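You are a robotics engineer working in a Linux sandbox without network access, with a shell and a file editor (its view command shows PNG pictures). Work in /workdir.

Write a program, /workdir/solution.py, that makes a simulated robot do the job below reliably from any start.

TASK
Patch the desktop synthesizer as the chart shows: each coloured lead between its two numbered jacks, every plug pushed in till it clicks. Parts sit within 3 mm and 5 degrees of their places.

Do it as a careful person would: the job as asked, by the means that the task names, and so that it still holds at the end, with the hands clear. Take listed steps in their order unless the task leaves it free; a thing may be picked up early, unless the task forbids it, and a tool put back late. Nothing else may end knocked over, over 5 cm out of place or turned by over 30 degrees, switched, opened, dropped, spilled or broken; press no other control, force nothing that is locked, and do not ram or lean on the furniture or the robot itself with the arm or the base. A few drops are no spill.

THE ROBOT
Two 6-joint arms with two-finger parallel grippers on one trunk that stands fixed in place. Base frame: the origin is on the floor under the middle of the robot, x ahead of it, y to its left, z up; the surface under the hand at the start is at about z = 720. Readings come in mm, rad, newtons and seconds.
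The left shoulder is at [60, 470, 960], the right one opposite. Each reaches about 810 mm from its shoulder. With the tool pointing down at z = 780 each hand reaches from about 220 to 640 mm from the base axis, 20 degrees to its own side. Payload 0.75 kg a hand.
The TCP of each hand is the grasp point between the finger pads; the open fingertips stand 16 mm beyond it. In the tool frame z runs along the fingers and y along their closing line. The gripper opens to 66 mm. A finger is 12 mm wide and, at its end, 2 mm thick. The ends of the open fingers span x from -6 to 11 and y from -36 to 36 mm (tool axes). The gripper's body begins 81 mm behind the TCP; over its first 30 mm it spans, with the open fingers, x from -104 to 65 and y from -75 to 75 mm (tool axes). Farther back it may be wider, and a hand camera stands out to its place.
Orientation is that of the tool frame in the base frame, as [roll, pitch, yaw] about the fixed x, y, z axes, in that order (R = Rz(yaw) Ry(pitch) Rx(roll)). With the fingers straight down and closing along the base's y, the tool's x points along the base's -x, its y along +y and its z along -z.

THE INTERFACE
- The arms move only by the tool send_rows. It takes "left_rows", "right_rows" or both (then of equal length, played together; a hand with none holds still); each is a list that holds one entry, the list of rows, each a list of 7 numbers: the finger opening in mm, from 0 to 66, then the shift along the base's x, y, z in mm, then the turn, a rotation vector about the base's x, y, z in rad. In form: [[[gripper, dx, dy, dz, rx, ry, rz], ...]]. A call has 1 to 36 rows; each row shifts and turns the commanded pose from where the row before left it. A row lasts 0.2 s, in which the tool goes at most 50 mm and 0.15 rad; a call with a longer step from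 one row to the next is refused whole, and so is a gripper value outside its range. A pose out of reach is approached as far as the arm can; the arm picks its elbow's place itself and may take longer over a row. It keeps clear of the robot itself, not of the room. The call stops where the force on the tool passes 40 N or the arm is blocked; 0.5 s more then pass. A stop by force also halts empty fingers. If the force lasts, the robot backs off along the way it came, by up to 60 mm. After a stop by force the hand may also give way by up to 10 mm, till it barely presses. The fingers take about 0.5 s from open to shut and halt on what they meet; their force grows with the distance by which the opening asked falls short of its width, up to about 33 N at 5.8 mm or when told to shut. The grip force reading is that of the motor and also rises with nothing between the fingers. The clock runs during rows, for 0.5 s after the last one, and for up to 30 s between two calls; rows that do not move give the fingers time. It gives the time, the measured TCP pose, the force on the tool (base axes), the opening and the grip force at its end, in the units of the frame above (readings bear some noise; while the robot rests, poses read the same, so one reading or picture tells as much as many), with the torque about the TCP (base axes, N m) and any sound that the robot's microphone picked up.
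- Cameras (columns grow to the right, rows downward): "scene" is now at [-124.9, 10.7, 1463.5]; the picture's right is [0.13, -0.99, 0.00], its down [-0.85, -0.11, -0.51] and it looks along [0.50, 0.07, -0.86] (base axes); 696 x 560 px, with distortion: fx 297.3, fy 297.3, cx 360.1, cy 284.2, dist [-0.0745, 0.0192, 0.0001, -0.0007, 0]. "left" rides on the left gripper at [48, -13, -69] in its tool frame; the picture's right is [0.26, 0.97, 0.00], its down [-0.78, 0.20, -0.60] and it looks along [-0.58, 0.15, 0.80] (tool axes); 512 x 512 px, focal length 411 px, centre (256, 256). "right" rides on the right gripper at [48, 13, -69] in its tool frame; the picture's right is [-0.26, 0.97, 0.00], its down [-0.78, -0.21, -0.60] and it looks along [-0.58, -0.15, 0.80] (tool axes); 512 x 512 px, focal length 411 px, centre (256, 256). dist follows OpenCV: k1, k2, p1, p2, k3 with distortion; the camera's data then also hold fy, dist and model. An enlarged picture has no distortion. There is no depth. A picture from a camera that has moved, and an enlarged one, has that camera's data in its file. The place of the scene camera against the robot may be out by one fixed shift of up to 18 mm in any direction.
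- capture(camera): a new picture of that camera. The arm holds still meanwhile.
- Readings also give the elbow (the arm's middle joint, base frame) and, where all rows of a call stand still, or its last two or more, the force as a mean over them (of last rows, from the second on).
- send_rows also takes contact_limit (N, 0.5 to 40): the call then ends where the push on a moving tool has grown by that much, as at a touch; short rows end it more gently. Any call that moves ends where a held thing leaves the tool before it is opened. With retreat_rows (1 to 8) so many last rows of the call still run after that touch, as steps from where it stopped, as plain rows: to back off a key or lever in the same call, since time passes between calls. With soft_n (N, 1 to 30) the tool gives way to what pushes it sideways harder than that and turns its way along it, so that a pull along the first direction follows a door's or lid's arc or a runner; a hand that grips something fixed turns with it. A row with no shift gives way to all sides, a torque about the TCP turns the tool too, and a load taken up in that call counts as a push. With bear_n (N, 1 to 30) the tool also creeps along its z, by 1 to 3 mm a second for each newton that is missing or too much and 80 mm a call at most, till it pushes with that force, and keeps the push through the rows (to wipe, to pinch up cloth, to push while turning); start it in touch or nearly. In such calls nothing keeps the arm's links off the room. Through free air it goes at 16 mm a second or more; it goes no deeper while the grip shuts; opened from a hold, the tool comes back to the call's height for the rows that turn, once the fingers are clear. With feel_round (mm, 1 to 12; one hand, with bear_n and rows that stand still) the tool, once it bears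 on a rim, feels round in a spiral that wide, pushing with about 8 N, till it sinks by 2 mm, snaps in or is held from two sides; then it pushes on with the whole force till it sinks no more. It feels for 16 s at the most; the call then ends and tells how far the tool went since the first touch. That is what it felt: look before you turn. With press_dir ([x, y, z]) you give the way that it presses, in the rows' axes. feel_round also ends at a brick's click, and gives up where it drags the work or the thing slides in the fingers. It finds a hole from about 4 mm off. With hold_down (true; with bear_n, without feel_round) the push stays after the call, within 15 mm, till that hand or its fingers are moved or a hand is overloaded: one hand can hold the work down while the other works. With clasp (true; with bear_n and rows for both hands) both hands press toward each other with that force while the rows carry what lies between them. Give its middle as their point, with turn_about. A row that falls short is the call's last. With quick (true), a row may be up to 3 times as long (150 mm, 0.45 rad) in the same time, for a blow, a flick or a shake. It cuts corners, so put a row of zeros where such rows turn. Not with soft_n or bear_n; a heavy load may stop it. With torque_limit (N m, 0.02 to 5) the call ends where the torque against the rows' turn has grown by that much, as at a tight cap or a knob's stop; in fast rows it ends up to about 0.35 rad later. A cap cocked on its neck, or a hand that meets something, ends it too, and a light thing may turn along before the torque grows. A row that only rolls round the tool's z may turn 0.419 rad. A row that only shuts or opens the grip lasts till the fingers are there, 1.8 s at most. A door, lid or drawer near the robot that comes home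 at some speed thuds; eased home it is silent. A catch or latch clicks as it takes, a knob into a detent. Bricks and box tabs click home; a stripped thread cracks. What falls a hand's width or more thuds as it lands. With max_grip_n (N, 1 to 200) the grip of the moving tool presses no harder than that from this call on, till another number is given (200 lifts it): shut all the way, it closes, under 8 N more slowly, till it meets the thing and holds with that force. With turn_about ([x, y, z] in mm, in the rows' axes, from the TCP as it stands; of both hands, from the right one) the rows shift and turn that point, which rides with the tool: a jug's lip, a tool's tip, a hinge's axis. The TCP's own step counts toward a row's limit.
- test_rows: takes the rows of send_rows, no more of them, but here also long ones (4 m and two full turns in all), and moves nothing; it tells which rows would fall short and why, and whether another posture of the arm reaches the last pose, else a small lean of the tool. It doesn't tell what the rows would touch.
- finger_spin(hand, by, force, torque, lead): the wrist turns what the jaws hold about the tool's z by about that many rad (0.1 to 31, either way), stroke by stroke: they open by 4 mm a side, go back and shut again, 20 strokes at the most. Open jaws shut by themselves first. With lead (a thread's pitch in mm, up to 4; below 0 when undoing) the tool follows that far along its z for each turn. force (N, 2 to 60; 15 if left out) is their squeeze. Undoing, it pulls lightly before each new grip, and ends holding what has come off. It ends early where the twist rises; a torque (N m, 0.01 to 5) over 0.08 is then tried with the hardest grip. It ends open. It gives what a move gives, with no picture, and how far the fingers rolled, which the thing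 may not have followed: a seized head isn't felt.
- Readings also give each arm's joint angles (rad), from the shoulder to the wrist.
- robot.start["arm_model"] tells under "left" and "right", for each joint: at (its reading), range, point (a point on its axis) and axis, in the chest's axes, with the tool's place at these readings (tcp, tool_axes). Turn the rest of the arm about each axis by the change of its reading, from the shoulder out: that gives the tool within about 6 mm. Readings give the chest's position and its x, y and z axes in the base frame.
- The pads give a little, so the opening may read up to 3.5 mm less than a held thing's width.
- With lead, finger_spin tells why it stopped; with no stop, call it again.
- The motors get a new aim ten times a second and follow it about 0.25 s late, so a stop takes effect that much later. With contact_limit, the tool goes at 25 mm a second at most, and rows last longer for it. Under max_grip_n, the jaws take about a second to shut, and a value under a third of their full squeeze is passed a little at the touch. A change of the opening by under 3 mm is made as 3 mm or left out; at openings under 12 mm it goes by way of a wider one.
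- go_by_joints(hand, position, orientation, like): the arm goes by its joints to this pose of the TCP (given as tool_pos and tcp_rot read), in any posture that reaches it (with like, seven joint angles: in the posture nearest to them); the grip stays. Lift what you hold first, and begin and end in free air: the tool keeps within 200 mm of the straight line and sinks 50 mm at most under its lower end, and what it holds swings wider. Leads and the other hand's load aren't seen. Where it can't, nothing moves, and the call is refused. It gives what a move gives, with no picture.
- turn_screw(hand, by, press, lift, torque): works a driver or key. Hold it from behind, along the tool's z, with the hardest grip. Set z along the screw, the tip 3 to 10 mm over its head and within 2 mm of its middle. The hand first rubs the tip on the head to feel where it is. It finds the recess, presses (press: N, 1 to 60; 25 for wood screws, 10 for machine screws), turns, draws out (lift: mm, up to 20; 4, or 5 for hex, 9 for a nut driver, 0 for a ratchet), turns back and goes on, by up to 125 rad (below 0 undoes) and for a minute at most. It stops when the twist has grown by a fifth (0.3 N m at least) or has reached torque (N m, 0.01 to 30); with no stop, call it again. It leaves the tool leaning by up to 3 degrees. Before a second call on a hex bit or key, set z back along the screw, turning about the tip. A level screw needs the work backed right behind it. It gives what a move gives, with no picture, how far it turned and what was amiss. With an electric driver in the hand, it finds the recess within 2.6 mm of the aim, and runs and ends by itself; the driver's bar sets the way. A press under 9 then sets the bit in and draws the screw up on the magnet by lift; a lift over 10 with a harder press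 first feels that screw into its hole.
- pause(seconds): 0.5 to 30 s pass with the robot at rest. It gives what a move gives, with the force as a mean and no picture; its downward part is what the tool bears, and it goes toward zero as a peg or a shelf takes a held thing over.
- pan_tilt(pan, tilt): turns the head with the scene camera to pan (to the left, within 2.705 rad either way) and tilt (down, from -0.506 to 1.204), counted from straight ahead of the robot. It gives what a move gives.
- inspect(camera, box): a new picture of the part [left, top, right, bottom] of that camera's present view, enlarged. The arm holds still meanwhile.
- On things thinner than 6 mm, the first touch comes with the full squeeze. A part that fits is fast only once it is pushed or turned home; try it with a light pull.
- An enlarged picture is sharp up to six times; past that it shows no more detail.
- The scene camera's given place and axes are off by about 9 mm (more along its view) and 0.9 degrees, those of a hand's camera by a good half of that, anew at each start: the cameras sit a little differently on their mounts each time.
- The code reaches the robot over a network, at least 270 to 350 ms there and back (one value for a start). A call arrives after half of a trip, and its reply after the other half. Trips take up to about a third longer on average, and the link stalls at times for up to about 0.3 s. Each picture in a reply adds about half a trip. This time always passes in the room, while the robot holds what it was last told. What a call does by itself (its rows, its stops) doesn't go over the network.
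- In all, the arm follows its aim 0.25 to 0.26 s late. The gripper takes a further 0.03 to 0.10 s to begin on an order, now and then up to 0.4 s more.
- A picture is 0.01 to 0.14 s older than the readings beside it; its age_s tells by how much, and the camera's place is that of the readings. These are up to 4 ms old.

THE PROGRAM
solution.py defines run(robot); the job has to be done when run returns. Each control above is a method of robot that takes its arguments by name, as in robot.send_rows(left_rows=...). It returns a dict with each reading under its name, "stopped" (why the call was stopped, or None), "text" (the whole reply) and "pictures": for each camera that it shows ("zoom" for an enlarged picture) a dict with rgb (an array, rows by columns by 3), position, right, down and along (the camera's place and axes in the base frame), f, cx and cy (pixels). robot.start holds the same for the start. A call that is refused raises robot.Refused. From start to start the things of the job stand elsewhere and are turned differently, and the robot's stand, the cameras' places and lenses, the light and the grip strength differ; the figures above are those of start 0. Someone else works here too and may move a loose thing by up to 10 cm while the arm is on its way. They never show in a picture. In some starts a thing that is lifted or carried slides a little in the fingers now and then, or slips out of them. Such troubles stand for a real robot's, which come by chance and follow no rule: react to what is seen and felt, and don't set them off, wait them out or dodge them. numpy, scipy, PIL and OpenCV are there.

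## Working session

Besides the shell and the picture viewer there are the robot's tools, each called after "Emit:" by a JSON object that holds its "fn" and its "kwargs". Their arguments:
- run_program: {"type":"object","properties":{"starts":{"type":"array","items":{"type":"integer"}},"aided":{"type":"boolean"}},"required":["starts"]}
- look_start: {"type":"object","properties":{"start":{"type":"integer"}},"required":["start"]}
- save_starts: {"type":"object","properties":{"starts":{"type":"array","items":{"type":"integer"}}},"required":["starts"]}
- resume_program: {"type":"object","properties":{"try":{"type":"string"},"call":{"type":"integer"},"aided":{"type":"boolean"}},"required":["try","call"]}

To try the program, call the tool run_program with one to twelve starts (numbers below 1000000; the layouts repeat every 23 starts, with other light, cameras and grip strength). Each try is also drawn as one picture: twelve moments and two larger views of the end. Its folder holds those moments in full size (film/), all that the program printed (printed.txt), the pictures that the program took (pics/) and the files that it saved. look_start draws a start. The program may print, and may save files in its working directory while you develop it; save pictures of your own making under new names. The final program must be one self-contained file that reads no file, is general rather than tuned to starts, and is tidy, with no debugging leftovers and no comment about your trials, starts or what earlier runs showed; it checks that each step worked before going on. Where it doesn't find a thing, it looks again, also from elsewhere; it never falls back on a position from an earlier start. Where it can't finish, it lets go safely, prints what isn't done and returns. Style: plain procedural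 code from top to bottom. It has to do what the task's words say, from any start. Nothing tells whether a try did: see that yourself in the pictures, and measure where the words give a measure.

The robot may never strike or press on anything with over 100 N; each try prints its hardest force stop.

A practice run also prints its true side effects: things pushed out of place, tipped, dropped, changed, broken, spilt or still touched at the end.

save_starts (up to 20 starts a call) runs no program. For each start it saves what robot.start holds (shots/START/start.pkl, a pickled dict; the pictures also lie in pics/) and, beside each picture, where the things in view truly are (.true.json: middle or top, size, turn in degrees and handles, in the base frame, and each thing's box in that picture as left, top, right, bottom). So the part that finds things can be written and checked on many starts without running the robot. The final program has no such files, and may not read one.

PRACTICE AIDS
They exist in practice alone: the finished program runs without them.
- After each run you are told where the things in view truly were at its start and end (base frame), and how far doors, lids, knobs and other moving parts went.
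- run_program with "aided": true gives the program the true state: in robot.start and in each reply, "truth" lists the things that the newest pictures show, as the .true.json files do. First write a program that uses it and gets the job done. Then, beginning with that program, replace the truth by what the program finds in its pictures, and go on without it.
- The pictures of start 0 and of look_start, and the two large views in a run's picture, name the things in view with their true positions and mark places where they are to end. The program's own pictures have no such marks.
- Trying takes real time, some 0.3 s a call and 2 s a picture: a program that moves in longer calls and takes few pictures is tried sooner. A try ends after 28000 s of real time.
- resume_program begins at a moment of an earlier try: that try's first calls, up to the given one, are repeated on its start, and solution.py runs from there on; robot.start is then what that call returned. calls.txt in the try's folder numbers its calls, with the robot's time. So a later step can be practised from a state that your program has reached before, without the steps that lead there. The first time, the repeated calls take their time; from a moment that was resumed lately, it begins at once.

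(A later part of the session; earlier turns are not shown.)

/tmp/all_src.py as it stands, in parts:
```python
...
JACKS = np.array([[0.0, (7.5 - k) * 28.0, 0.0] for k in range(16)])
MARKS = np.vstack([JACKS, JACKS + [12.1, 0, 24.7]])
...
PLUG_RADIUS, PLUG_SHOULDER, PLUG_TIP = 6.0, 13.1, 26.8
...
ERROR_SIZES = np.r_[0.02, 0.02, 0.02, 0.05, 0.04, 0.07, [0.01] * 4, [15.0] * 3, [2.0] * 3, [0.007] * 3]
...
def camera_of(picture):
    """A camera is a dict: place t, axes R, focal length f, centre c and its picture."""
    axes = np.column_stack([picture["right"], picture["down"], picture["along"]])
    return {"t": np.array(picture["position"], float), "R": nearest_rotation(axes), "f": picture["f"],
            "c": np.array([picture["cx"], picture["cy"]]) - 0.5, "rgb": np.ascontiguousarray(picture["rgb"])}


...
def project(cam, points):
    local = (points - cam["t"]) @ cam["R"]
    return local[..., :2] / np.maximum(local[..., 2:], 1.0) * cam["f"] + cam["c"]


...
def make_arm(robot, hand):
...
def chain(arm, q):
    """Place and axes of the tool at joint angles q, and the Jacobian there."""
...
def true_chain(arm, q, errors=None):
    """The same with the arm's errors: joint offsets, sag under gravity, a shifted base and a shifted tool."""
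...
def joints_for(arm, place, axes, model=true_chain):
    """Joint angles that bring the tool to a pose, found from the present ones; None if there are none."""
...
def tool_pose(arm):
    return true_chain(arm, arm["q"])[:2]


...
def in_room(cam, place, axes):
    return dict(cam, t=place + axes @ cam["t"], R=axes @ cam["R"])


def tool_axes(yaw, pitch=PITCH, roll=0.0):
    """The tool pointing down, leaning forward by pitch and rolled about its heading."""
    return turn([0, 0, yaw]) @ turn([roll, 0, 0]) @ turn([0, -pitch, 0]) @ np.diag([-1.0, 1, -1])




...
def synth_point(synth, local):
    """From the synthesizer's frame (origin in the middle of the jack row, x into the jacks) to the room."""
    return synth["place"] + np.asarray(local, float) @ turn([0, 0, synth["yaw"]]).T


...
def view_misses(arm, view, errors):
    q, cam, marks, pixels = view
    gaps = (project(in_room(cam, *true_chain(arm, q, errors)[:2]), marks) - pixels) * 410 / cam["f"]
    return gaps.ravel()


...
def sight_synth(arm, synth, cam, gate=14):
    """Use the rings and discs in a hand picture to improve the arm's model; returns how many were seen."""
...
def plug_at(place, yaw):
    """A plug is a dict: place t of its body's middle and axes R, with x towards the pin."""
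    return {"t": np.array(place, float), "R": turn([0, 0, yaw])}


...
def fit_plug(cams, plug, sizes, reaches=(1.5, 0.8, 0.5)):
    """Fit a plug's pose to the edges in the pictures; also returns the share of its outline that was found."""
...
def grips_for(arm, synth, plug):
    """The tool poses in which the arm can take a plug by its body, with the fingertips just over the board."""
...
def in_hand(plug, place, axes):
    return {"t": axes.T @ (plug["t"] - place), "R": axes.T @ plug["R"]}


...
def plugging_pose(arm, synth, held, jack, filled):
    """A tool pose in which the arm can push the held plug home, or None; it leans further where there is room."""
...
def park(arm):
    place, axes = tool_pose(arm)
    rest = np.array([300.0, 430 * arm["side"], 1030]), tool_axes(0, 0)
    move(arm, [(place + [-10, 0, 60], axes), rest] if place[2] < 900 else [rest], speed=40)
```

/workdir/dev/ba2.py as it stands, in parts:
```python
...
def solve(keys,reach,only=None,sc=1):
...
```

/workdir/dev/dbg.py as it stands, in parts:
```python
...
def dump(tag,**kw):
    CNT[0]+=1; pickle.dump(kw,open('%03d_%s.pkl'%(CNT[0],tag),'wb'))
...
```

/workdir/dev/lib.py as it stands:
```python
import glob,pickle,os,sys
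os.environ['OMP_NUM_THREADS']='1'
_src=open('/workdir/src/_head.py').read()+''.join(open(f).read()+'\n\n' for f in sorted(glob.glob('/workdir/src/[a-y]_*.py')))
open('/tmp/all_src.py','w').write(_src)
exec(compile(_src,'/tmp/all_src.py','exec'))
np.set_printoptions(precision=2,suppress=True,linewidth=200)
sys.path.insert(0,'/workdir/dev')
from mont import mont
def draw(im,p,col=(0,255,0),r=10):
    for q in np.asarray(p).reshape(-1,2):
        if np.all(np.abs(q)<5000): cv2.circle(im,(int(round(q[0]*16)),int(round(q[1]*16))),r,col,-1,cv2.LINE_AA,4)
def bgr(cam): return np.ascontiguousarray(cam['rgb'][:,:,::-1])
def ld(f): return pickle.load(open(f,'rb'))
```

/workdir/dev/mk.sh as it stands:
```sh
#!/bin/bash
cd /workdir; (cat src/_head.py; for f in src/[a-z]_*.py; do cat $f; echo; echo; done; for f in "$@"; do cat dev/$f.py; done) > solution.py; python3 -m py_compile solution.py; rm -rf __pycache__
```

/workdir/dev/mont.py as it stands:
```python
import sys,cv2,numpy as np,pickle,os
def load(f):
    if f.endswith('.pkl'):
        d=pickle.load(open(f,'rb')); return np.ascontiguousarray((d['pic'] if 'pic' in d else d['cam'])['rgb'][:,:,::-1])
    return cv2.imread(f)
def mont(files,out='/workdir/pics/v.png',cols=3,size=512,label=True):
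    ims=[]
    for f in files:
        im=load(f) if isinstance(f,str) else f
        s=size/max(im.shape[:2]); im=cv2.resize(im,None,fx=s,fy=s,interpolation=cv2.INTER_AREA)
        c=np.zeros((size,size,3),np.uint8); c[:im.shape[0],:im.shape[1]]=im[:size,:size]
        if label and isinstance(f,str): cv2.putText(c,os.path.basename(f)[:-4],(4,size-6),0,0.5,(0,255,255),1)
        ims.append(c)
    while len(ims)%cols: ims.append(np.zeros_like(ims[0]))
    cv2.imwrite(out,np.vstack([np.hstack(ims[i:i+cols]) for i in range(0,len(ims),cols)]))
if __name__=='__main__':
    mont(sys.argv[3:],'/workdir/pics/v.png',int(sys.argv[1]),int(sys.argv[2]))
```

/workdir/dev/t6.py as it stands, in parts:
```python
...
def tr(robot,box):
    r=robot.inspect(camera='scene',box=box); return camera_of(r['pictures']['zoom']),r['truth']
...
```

View /workdir/pics/v.png

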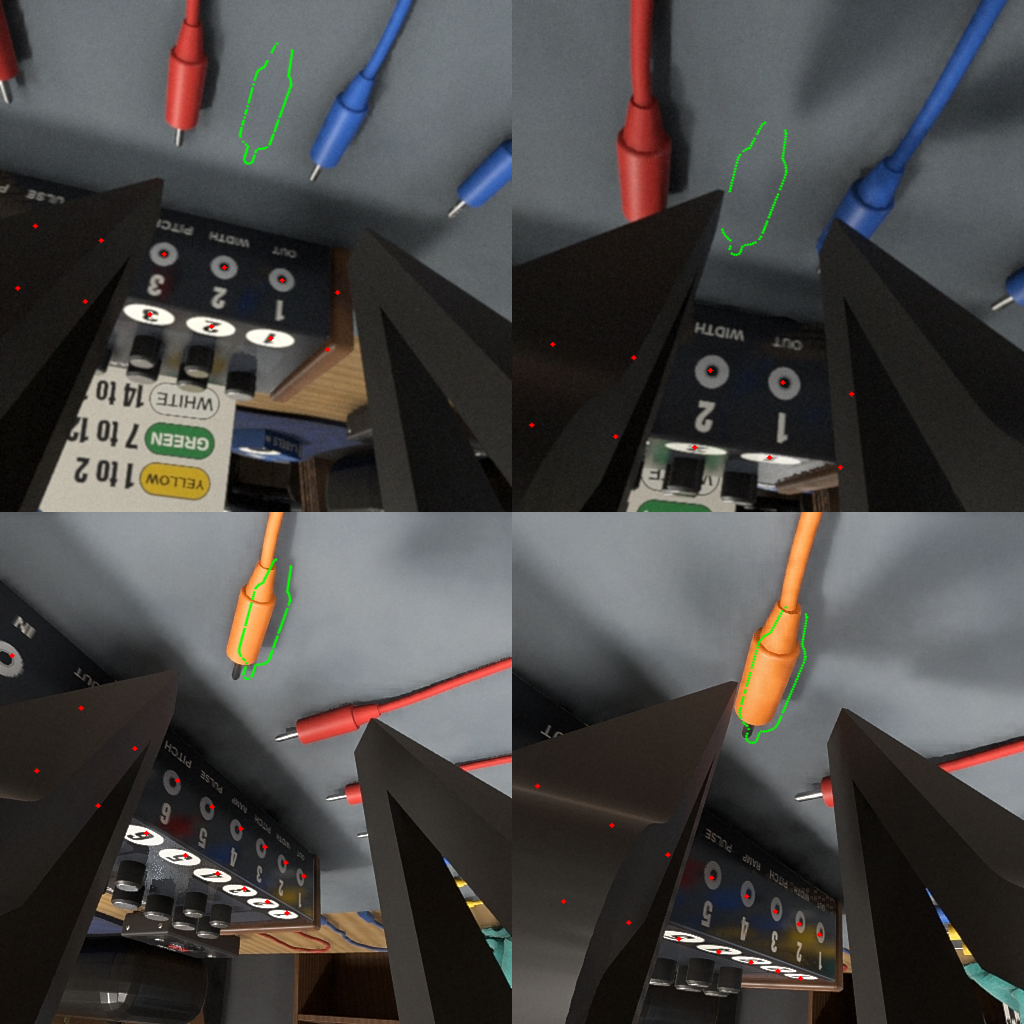

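```bash
cd /workdir; python3 - <<'E'
exec(open('/workdir/dev/lib.py').read())
ims=[]
for r,y0,x0,k in [('022_start0',30,354,1),('022_start2',-70,354,3),('022_start3',-120,404,1)]:
    d=ld(sorted(glob.glob('runs/%s/*_look.pkl'%r))[k]); arm=d['arm']; cam=in_room(d['cam'],*tool_pose(arm)); im=bgr(cam)
    draw(im,project(cam,synth_point(dict(place=np.array([x0+71,y0,778.]),yaw=0),MARKS)),(0,0,255),30); ims.append(im)
    ims.append(bgr(ld(sorted(glob.glob('runs/%s/*_carried.pkl'%r))[k])['cam']))
mont(ims[::2]+ims[1::2],cols=3,size=480)
E
```

```text
(no output)
```

View /workdir/pics/v.png

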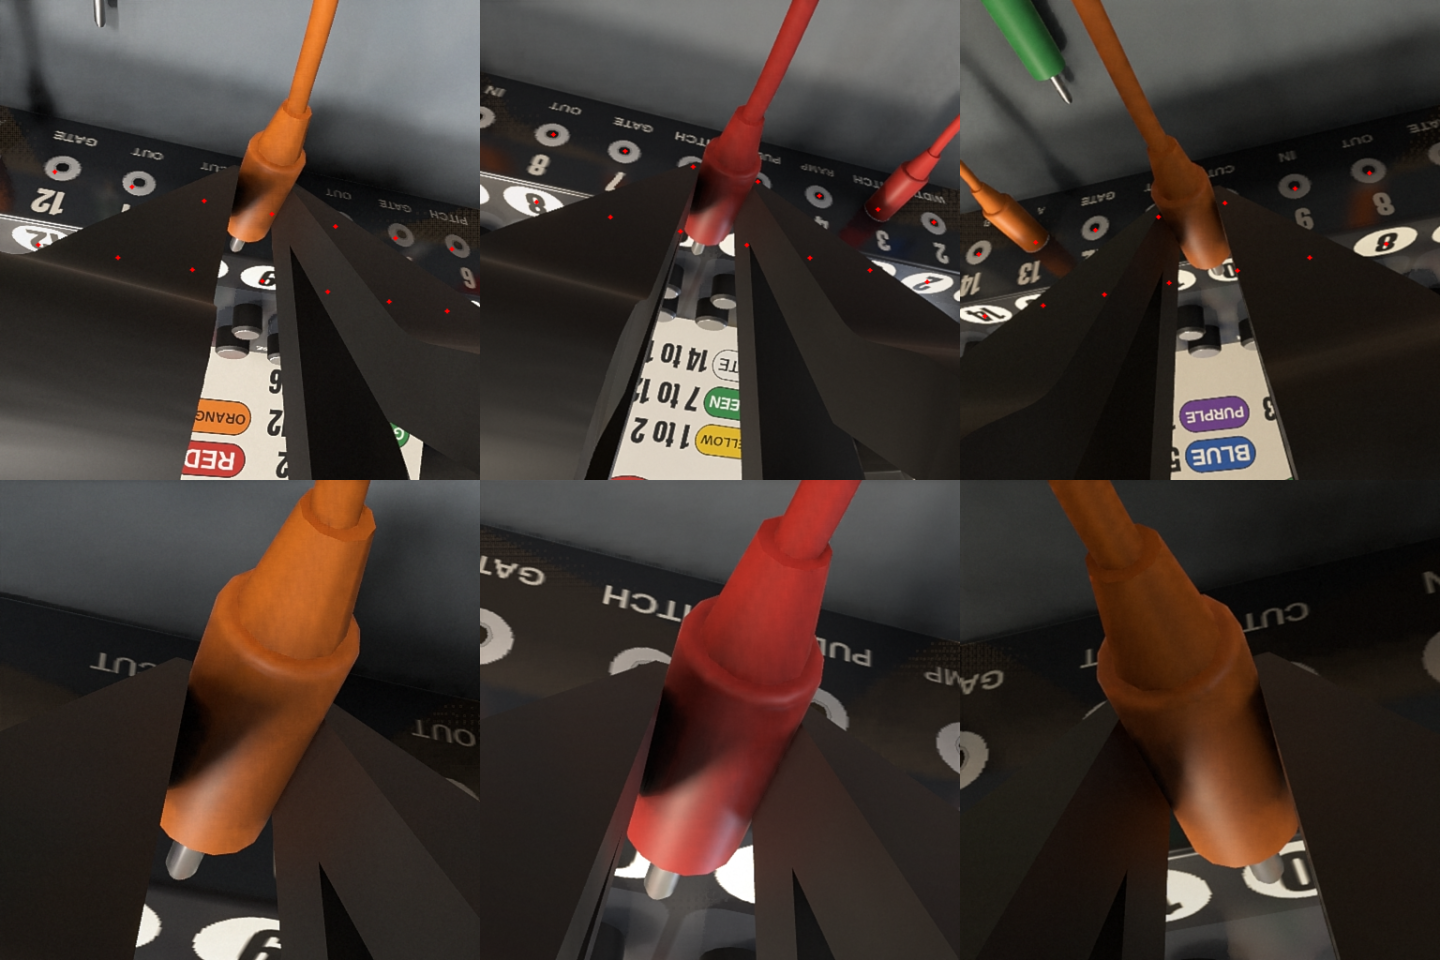

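```bash
cd /workdir; cat > dev/q1.py <<'E'
exec(open('/workdir/dev/lib.py').read())
LAY={0:(354,30),2:(354,-70),3:(404,-120),6:(354,-20)}
def refit(arm,new,old):
    weights = [old*0.9 ** min(age, 8) / 0.6 for age in range(len(arm["views"]))][::-1]; weights[-1]=new/0.6
    def misses(scaled):
        gaps = [view_misses(arm, view, scaled * ERROR_SIZES) * w for view, w in zip(arm["views"], weights)]
        return np.concatenate([gap / (1 + (gap / 2) ** 2) ** 0.25 for gap in gaps[:-1]] + [gaps[-1]/(1+(gaps[-1]/2/new)**2)**0.25,scaled])
    arm["errors"] = least_squares(misses, arm["errors"] / ERROR_SIZES, max_nfev=8).x * ERROR_SIZES
out=[]
for s,(x0,y0) in LAY.items():
    synth=dict(place=np.array([x0+71,y0,778.]),yaw=0.)
    for f in sorted(glob.glob('runs/022_start%d/*_log.pkl'%s)):
        n=int(os.path.basename(f)[:3]); D=os.path.dirname(f)
        d=ld('%s/%03d_look.pkl'%(D,n-1)); c=ld('%s/%03d_carried.pkl'%(D,n-2)); jack=ld('%s/%03d_out.pkl'%(D,n+1))['jack']; log=ld(f)['log']
        held,ok=fit_plug([c['cam']],c['held'],np.array([1,0.5,1,0.01,0.04,0.01]),(1.5,0.8,0.4,0.25))
        arm=d['arm']; nm=sight_synth(arm,synth,d['cam']); e0=arm['errors'].copy(); tip=held['t']+PLUG_TIP*held['R'][:,0]
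        L=[l for l in log if 3<l['s'][0]<9]; row=[]
        for new,old in [(1,1),(3,1),(3,0.4),(3,0.15)]:
            arm['errors']=e0; refit(arm,new,old)
            P=[(lambda p,R,J: p+R@tip)(*true_chain(arm,l['q'])) for l in L]; P=np.median(P,0)-synth_point(synth,JACKS[jack])
            p,R=tool_pose(arm); tr=p+R@held['t']-d['truth']['centre']
            row+= [P[1]*arm['side'],P[2],tr[0],tr[1]*arm['side'],tr[2]]
        print(s,jack+1,arm['hand'][0],nm,np.array(row).reshape(4,5)[:,:2].ravel(),np.array(row).reshape(4,5)[[0,2],2:].ravel()); out.append(row)
out=np.delete(np.array(out),1,0); print(out.mean(0).reshape(4,5),out.std(0).reshape(4,5))
E
python3 dev/q1.py; cat > dev/k4.py <<'E'
exec(open('/workdir/dev/lib.py').read())
for f in sorted(glob.glob('runs/022_start*/*_log.pkl')):
    n=int(os.path.basename(f)[:3]); D=os.path.dirname(f); arm=ld('%s/%03d_look.pkl'%(D,n-1))['arm']; log=ld(f)['log']
    if any(l['s'][2]<-3 for l in log): continue
    J=chain(arm,log[3]['q'])[2]
    dq=np.array([np.linalg.solve(J,l['slack']-log[0]['slack']) for l in log]); F=np.array([l['F'] for l in log]); T=np.array([l['T'] for l in log])
    tau=-((F-F[0])@J[:3]/1000+(T-T[0])@J[3:])
    print(f[5:-8],arm['hand'][0],'K',[round(np.polyfit(dq[:,j],tau[:,j],1)[0]) for j in range(5)],'dq',(dq[-2]*1000).round(),'tau',tau[-2],'dF',F[-2]-F[0],'dT',T[-2]-T[0],'free',(np.linalg.solve(J,log[0]['slack'])*1000).round())
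E
python3 dev/k4.py
```

```text
0 13 r 1 [-0.34 -0.41 -0.5  -0.41 -0.52 -0.54 -0.55 -0.48] [ 0.54 -0.25 -0.03  0.57 -0.5  -0.32]
0 10 l 4 [-2.62 -4.56 -3.53 -3.89 -3.36 -3.65 -3.13 -3.46] [-0.03  1.45 -0.74 -0.46  0.86  0.08]
0 3 l 5 [-0.59 -0.07 -0.15  0.34  0.02  0.52  0.24  0.66] [ 0.31  0.88 -1.11  0.94  1.17  0.17]
0 6 l 7 [-0.13 -0.42 -0.05 -0.41 -0.24 -0.33 -0.3  -0.27] [ 0.91 -0.07  0.21 -0.04  0.45 -0.17]
2 13 r 2 [-0.91 -0.12 -0.75 -0.47 -0.61 -0.5  -0.32 -0.44] [ 0.46 -1.22  0.34  0.27 -1.18 -0.03]
2 10 r 2 [-0.78 -0.46 -0.66 -0.23 -0.65 -0.24 -0.57 -0.32] [ 1.05 -0.71 -0.26  1.43 -0.82 -0.02]
2 3 l 2 [-0.47 -0.45 -0.38 -0.38 -0.31 -0.39 -0.3  -0.31] [ 0.69  0.02 -0.71  0.68  0.57 -0.86]
2 6 l 4 [-0.71 -0.89 -0.61 -1.23 -0.55 -1.31 -0.54 -1.39] [ 0.29  0.27 -0.24  0.48  0.34 -0.64]
3 13 r 5 [-0.64 -0.3  -0.44 -0.26 -0.36 -0.28 -0.33 -0.22] [ 0.89  0.02 -0.31  0.86  0.31 -0.23]
3 10 r 6 [-0.47 -0.07 -0.46  0.1  -0.44  0.14 -0.41  0.17] [0.46 0.35 0.11 0.41 0.41 0.27]
3 3 l 1 [-0.53 -0.1  -0.64 -0.19 -0.52 -0.48 -0.57 -0.86] [ 1.16 -0.59 -0.3   1.21 -0.62 -0.84]
3 6 r 4 [-0.19 -0.63 -0.16 -0.37 -0.27 -0.4  -0.39 -0.43] [ 0.86 -0.22 -0.01  0.62 -0.52  0.24]
6 13 r 5 [-0.42 -0.56 -0.13 -0.65  0.01 -0.55  0.07 -0.39] [ 1.13 -0.26 -0.35  0.81  0.37 -0.43]
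6 10 r 5 [-0.36 -0.62 -0.27 -0.5  -0.24 -0.45 -0.18 -0.41] [0.92 0.17 0.22 0.73 0.48 0.36]
[[-0.5  -0.39  0.74 -0.12 -0.19]
 [-0.4  -0.36  0.7  -0.02 -0.15]
 [-0.36 -0.37  0.69  0.03 -0.19]
 [-0.32 -0.36  0.7   0.04 -0.2 ]] [[0.21 0.24 0.29 0.51 0.39]
 [0.22 0.35 0.32 0.6  0.33]
 [0.21 0.4  0.37 0.66 0.4 ]
 [0.24 0.45 0.47 0.74 0.47]]
022_start0/009 r K [69, 203, 366, 49, 61] dq [-42.  -6.  -4. -23. -10.   7.] tau [-2.93 -1.17 -2.93 -1.19 -1.27 -0.06] dF [-10.1  -2.1   0.7] dT [-0.1   0.2  -0.09] free [ -6.  19. -32.   9.  15. -11.]
022_start0/025 l K [65, 111, 301, 60, 31] dq [-51.  -6. -10. -23. -12.   0.] tau [-3.59 -1.15 -4.39 -1.31 -1.4  -0.  ] dF [-15.1   2.3   1.8] dT [-0.15  0.01 -0.05] free [  0.  24.  -8. -24.  -4.  28.]
022_start0/033 l K [66, 92, 508, 50, 98] dq [-36.  -6.  -1. -18.  -8.  -1.] tau [-2.63  0.57 -0.37 -0.94 -0.46 -0.17] dF [-5.8 -2.5  2.9] dT [0.47 0.45 0.36] free [  1.  22. -15. -11.   3.  13.]
022_start2/009 r K [55, 266, 440, 39, 90] dq [-35.  -4.  -7. -18.  -5.   4.] tau [-2.25 -0.32 -1.57 -0.9  -0.62 -0.19] dF [-7.1  1.9  1.9] dT [-0.31  0.4  -0.31] free [ -1.  15. -26.   9.  12.  -7.]
022_start2/017 r K [68, 109, 283, 62, 103] dq [-93. -17.   1. -41. -29.  -4.] tau [-5.91 -1.32 -5.24 -2.5  -2.26 -0.25] dF [-20.5  -3.2   3.2] dT [-0.06  0.45 -0.28] free [ -3.  14. -33.  12.  15.  -9.]
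022_start2/025 l K [71, 90, 199, 49, -12] dq [-62.  -4.  -7. -31.  -5.  -1.] tau [-5.03  1.03  1.34 -1.42  0.82 -0.21] dF [-6.2 -8.8  1.9] dT [0.36 0.52 0.39] free [ -4.  16. -26.   8.   7.  -7.]
022_start2/033 l K [69, 50, -156, 61, 91] dq [-83. -20.  21. -39. -33.   1.] tau [-6.56 -0.4  -2.27 -2.25 -1.72 -0.1 ] dF [-15.2   0.8   2.8] dT [0.58 0.36 0.36] free [ -3.  22. -48.   9.  29.  -6.]
022_start3/009 r K [57, 126, 312, 22, 67] dq [-28. -10.  -3. -13. -14.  -0.] tau [-1.48 -0.84 -1.86 -0.71 -0.93 -0.17] dF [-5.3  1.5  0.8] dT [-0.21  0.56 -0.25] free [ -4.  17. -27.   7.  12.  -5.]
022_start3/017 r K [64, 215, 404, 57, 85] dq [-58. -10.  -8. -23. -17.  -5.] tau [-4.11 -1.03 -2.9  -1.51 -1.23 -0.16] dF [-11.8   2.    1.3] dT [-0.14  0.44 -0.21] free [ -4.  11. -26.  10.  13.  -9.]
022_start3/025 l K [70, 8, 110, 53, 1] dq [-36.  -5.   2. -22. -11.   6.] tau [-2.74 -0.45 -2.11 -1.27 -1.25 -0.19] dF [-9.7  3.5  1.5] dT [-0.27  0.11  0.11] free [ -5.  25. -48.   7.  24. -13.]
022_start3/033 r K [75, 35, -1, 60, 60] dq [-71. -15.  13. -33. -40.  -4.] tau [-5.8  -0.45 -3.66 -1.92 -2.64 -0.08] dF [-17.5  -3.1   4.2] dT [-0.48  0.28 -0.23] free [ -5.  17. -44.  13.  31. -11.]
022_start6/009 r K [63, 287, 385, 68, -86] dq [-69.  -8. -14. -30.  -4.   5.] tau [-4.71 -1.5  -3.13 -1.76 -0.97 -0.16] dF [-13.1   2.3   0.5] dT [-0.32  0.54 -0.28] free [ -6.  12. -18.   4.   3.  -7.]
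022_start6/017 r K [69, 110, -146, 62, 101] dq [-84. -14.   3. -38. -20.  -3.] tau [-6.42 -1.59 -4.23 -2.45 -1.93 -0.17] dF [-18.3  -2.2   1.5] dT [-0.21  0.32 -0.25] free [ -3.  12. -23.   4.   7.  -4.]
```

```bash
cd /workdir; python3 - <<'E'
exec(open('/workdir/dev/lib.py').read())
a=ld(sorted(glob.glob('runs/021_start2/*_scene.pkl'))[-1])['cams']; b=ld(sorted(glob.glob('runs/022_start3/*_scene.pkl'))[-1])['cams']
w=ld('runs/022_start3/001_wide.pkl')['cams'][0]; c=ld('runs/022_start3/002_chart.pkl')['cams'][0]
print([x['rgb'].shape for x in a+[w,c]],[x['f'] for x in a+[w,c]],[x['c'] for x in a])
cv2.imwrite('pics/v.png',np.vstack([np.hstack([bgr(x)[:560,:696] for x in r]) for r in (a,b)]))
mont([bgr(w),bgr(c)],'pics/w.png',2,696)
E
```

```text
[(562, 696, 3), (562, 696, 3), (562, 696, 3), (562, 696, 3)] [988.6, 985.6, 632.4, 1429.3] [array([678.9, 293.5]), array([ 16.5, 293.5])]
```

View /workdir/pics/v.png

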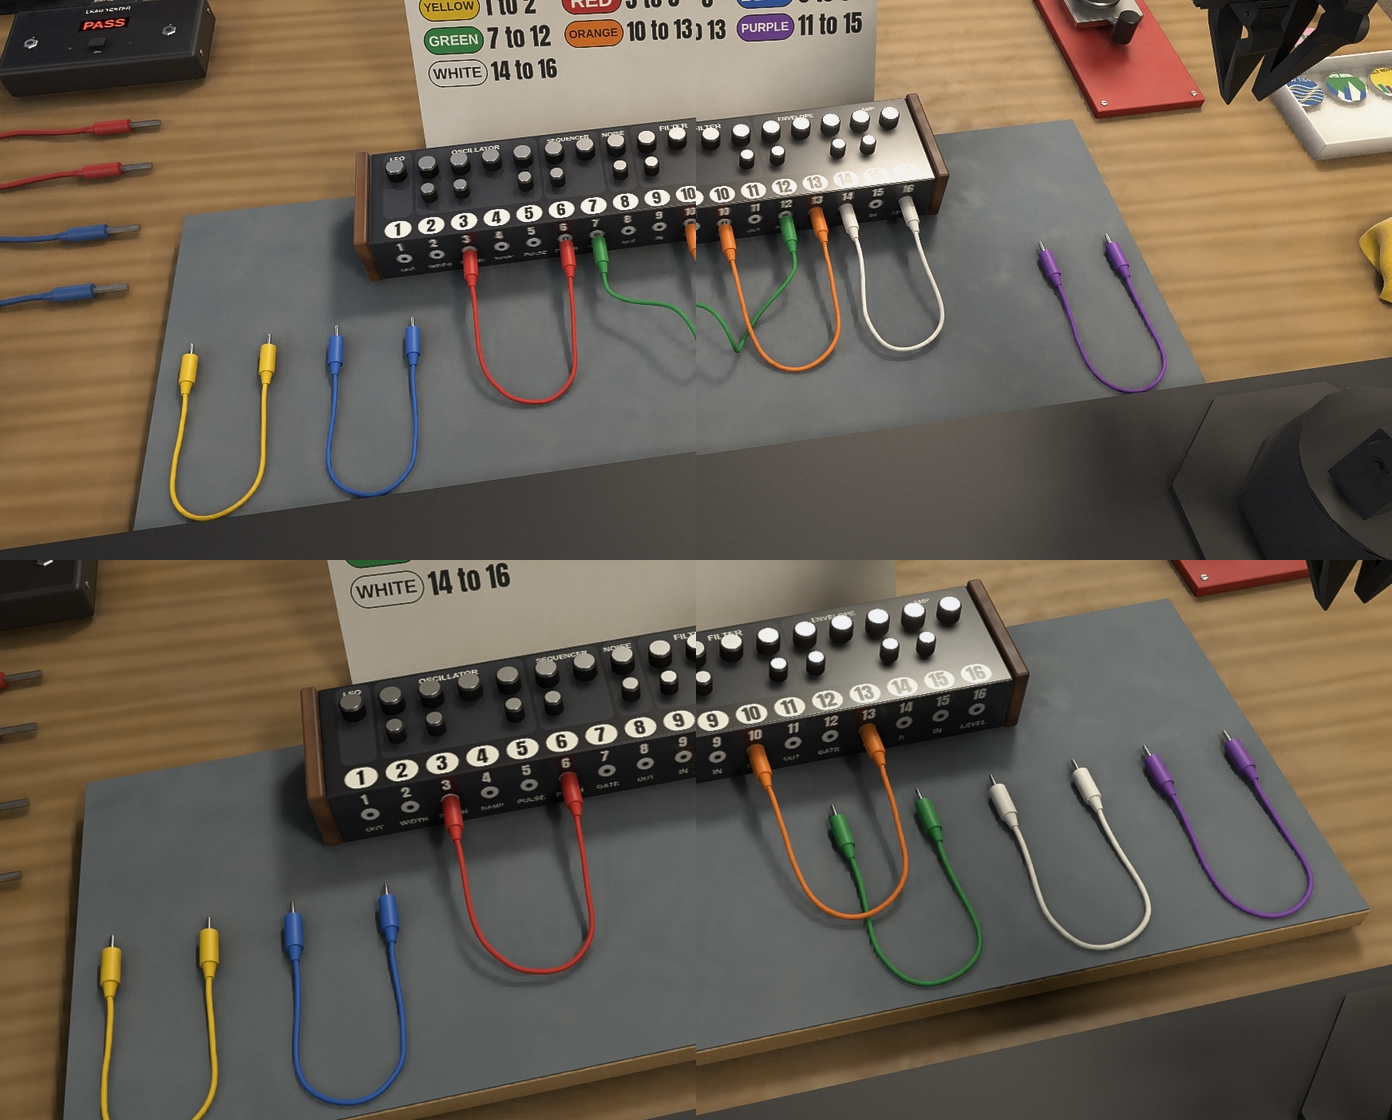

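View /workdir/pics/w.png

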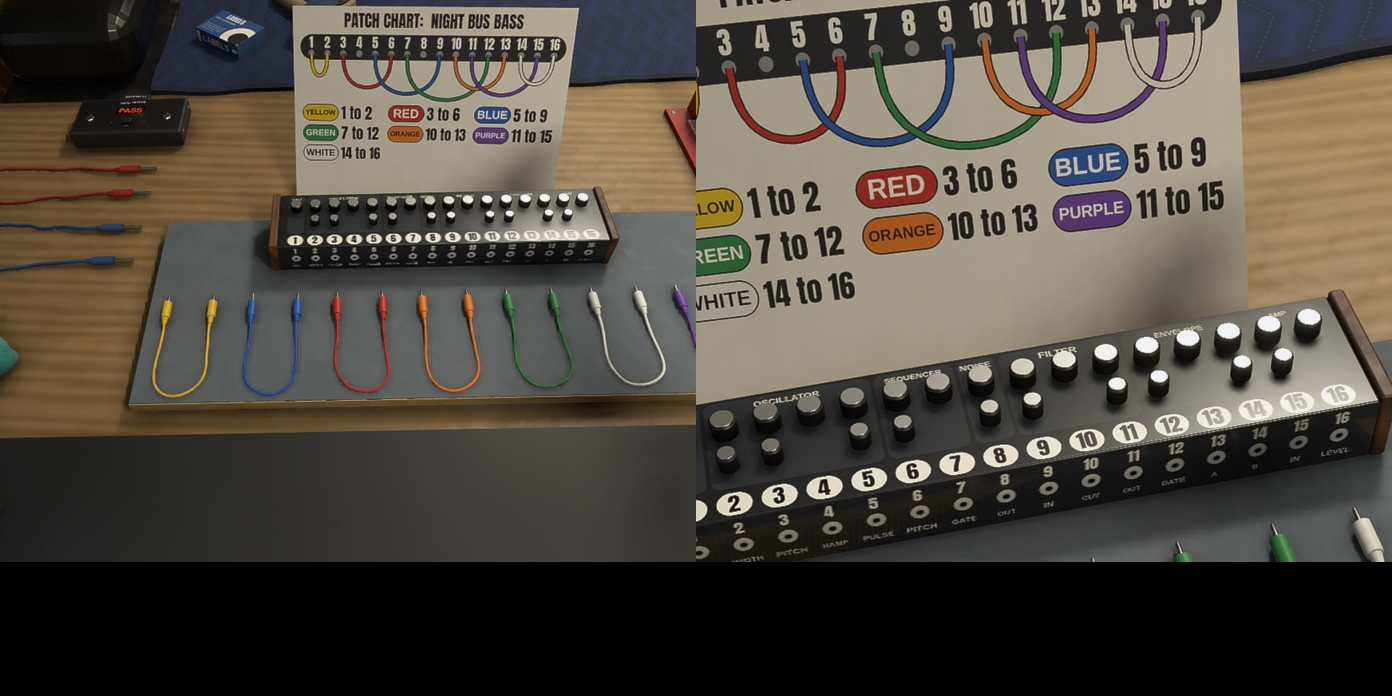

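```bash
cd /workdir; cat > dev/r2.py <<'E'
exec(open('/workdir/dev/lib.py').read())
class Rb: pass
rb=Rb(); rb.start=ld('shots/0/start.pkl')
arms=[make_arm(rb,h) for h in ('left','right')]
for a in arms: a['q']=joints_for(a,np.array([300.0, 430 * a["side"], 1030]), tool_axes(0, 0))
LEADS=dict(Y=((392,1),(328,2)),B=((272,5),(208,9)),R=((152,3),(88,6)),O=((32,10),(-32,13)),G=((-88,7),(-152,12)),W=((-208,14),(-272,16)),P=((-328,11),(-392,15)))
for x0 in (354,404,454):
  for y0 in (30,-20,-70,-120,-170):
    synth=dict(place=np.array([x0+71,y0,778.]),yaw=0.); s=''
    for c,ends in LEADS.items():
        s+=' '+c+':'
        for y,j in ends:
            plug=plug_at([x0,y0+y,754],0); g=[next(grips_for(a,synth,plug),None) for a in arms]
            g0=next(x for x in g if x is not None) if any(x is not None for x in g) else None
            if g0 is None: s+='!!!! '; continue
            p=[plugging_pose(a,synth,in_hand(plug,*(gg or g0)),j-1,{}) for a,gg in zip(arms,g)]
            A=''.join(h for h,x in zip('LR',g) if x is not None); B=''.join(h for h,x in zip('LR',p) if x is not None)
            s+=('%s>%s'%(A,B)+('' if set(A)&set(B) else '*')).ljust(6)
    print(x0,'%4d'%y0,s)
E
python3 dev/r2.py
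```

```text
354   30  Y:L>L   L>L    B:L>LR  L>LR   R:L>L   LR>LR  O:LR>LR LR>LR  G:LR>LR R>LR   W:R>LR  R>R    P:R>LR  R>R   
354  -20  Y:L>L   L>L    B:L>LR  L>LR   R:L>LR  LR>LR  O:LR>LR LR>R   G:LR>LR R>LR   W:R>R   R>R    P:R>LR  R>R   
354  -70  Y:L>L   L>LR   B:L>LR  L>LR   R:LR>LR LR>LR  O:LR>LR LR>R   G:R>LR  R>R    W:R>R   R>R    P:R>R   R>R   
354 -120  Y:L>LR  L>LR   B:L>LR  LR>LR  R:LR>LR LR>LR  O:LR>R  R>R    G:R>LR  R>R    W:R>R   R>R    P:R>R   R>R   
354 -170  Y:L>LR  L>LR   B:LR>LR LR>R   R:LR>LR LR>LR  O:R>R   R>R    G:R>LR  R>R    W:R>R   R>R    P:R>R   R>R   
404   30  Y:L>L   L>L    B:L>L   L>LR   R:L>L   L>LR   O:LR>LR LR>LR  G:LR>LR R>LR   W:R>R   R>R    P:R>LR  R>R   
404  -20  Y:L>L   L>L    B:L>LR  L>LR   R:L>L   LR>LR  O:LR>LR LR>R   G:R>LR  R>R    W:R>R   R>R    P:R>LR  R>R   
404  -70  Y:L>L   L>L    B:L>LR  L>LR   R:LR>LR LR>LR  O:LR>R  R>R    G:R>LR  R>R    W:R>R   R>R    P:R>R   R>R   
404 -120  Y:L>LR  L>LR   B:L>LR  LR>R   R:LR>LR LR>LR  O:LR>R  R>R    G:R>LR  R>R    W:R>R   R>R    P:R>R   R>R   
404 -170  Y:L>LR  L>LR   B:LR>LR LR>R   R:LR>LR LR>LR  O:R>R   R>R    G:R>R   R>R    W:R>R   R>R    P:R>R   R>R   
454   30  Y:L>L   L>L    B:L>L   L>LR   R:L>L   L>L    O:LR>LR LR>R   G:LR>L  R>R    W:R>R   R>R    P:R>LR  R>R   
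454  -20  Y:L>L   L>L    B:L>L   L>LR   R:L>L   LR>LR  O:LR>LR LR>R   G:R>LR  R>R    W:R>R   R>R    P:R>R   R>R   
454  -70  Y:L>L   L>L    B:L>LR  L>R*   R:L>L   LR>LR  O:LR>R  R>R    G:R>LR  R>R    W:R>R   R>R    P:R>R   R>R   
454 -120  Y:L>L   L>LR   B:L>LR  L>R*   R:LR>LR LR>LR  O:R>R   R>R    G:R>R   R>R    W:R>R   R>R    P:R>R   R>R   
454 -170  Y:L>LR  L>LR   B:L>R*  LR>R   R:LR>LR R>R    O:R>R   R>R    G:R>R   R>R    W:R>R   R>R    P:R>R   R>R   
```

```bash
cd /workdir; cat > src/e_scene.py <<'E'
# ---------------------------------------------------------------- the scene camera

def scene_camera(robot, box):
    """One sharp picture of a box of the head's view, joined from enlarged tiles."""
    left, top, right, bottom = np.clip(box, 0, [695, 559, 696, 560])
    columns = np.linspace(left, right, int((right - left) // 205) + 2)
    rows = np.linspace(top, bottom, int((bottom - top) // 165) + 2)
    tiles = [camera_of(robot.inspect(camera="scene", box=[max(int(a) - 4, 0), max(int(c) - 4, 0), min(int(b) + 4, 696),
                                                          min(int(d) + 4, 560)])["pictures"]["zoom"])
             for a, b in zip(columns, columns[1:]) for c, d in zip(rows, rows[1:])]
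    f = tiles[0]["f"]
    low = np.min([-tile["c"] * f / tile["f"] for tile in tiles], 0)
    high = np.max([(tile["rgb"].shape[1::-1] - tile["c"]) * f / tile["f"] for tile in tiles], 0)
    rgb = np.zeros((*(high - low).astype(int)[::-1], 3), np.uint8)
    for tile in tiles:
        zoom = f / tile["f"]
        warp = np.c_[np.eye(2) * zoom, -low - zoom * tile["c"]]
        cv2.warpAffine(tile["rgb"], warp, rgb.shape[1::-1], rgb, cv2.INTER_LINEAR, cv2.BORDER_TRANSPARENT)
    return dict(tiles[0], c=-low, rgb=rgb)


def box_around(head, synth, low, high):
    """The box of the head's view that shows a block given by two corners in the synthesizer's frame."""
    corners = [[x, y, z] for x in (low[0], high[0]) for y in (low[1], high[1]) for z in (low[2], high[2])]
    pixels = project(head, synth_point(synth, corners))
    return np.r_[pixels.min(0), pixels.max(0)]
E
cat > dev/t7.py <<'E'
def run(robot):
    arms=[make_arm(robot,h) for h in ('left','right')]
    pl=[t['centre'] for t in robot.start['truth'] if 'synth plug' in t['name']]
    x0=pl[0][0]; y0=max(p[1] for p in pl)-392
    synth=dict(place=np.array([x0+71,y0,778.]),yaw=0.)
    for a in arms: park(a)
    r=robot.pan_tilt(pan=0.0,tilt=0.9); print(list(r['pictures']))
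    head=camera_of(r['pictures']['scene'])
    over=scene_camera(robot,[150,200,550,360])
    chart=scene_camera(robot,box_around(head,synth,(150,-260,110),(190,260,300)))
    mat=scene_camera(robot,box_around(head,synth,(-230,-450,-30),(30,450,30)))
    dump('scene',head=head,over=over,chart=chart,mat=mat,synth=synth,truth=robot.start['truth'])
E
dev/mk.sh dbg t7
```

```text
(no output)
```

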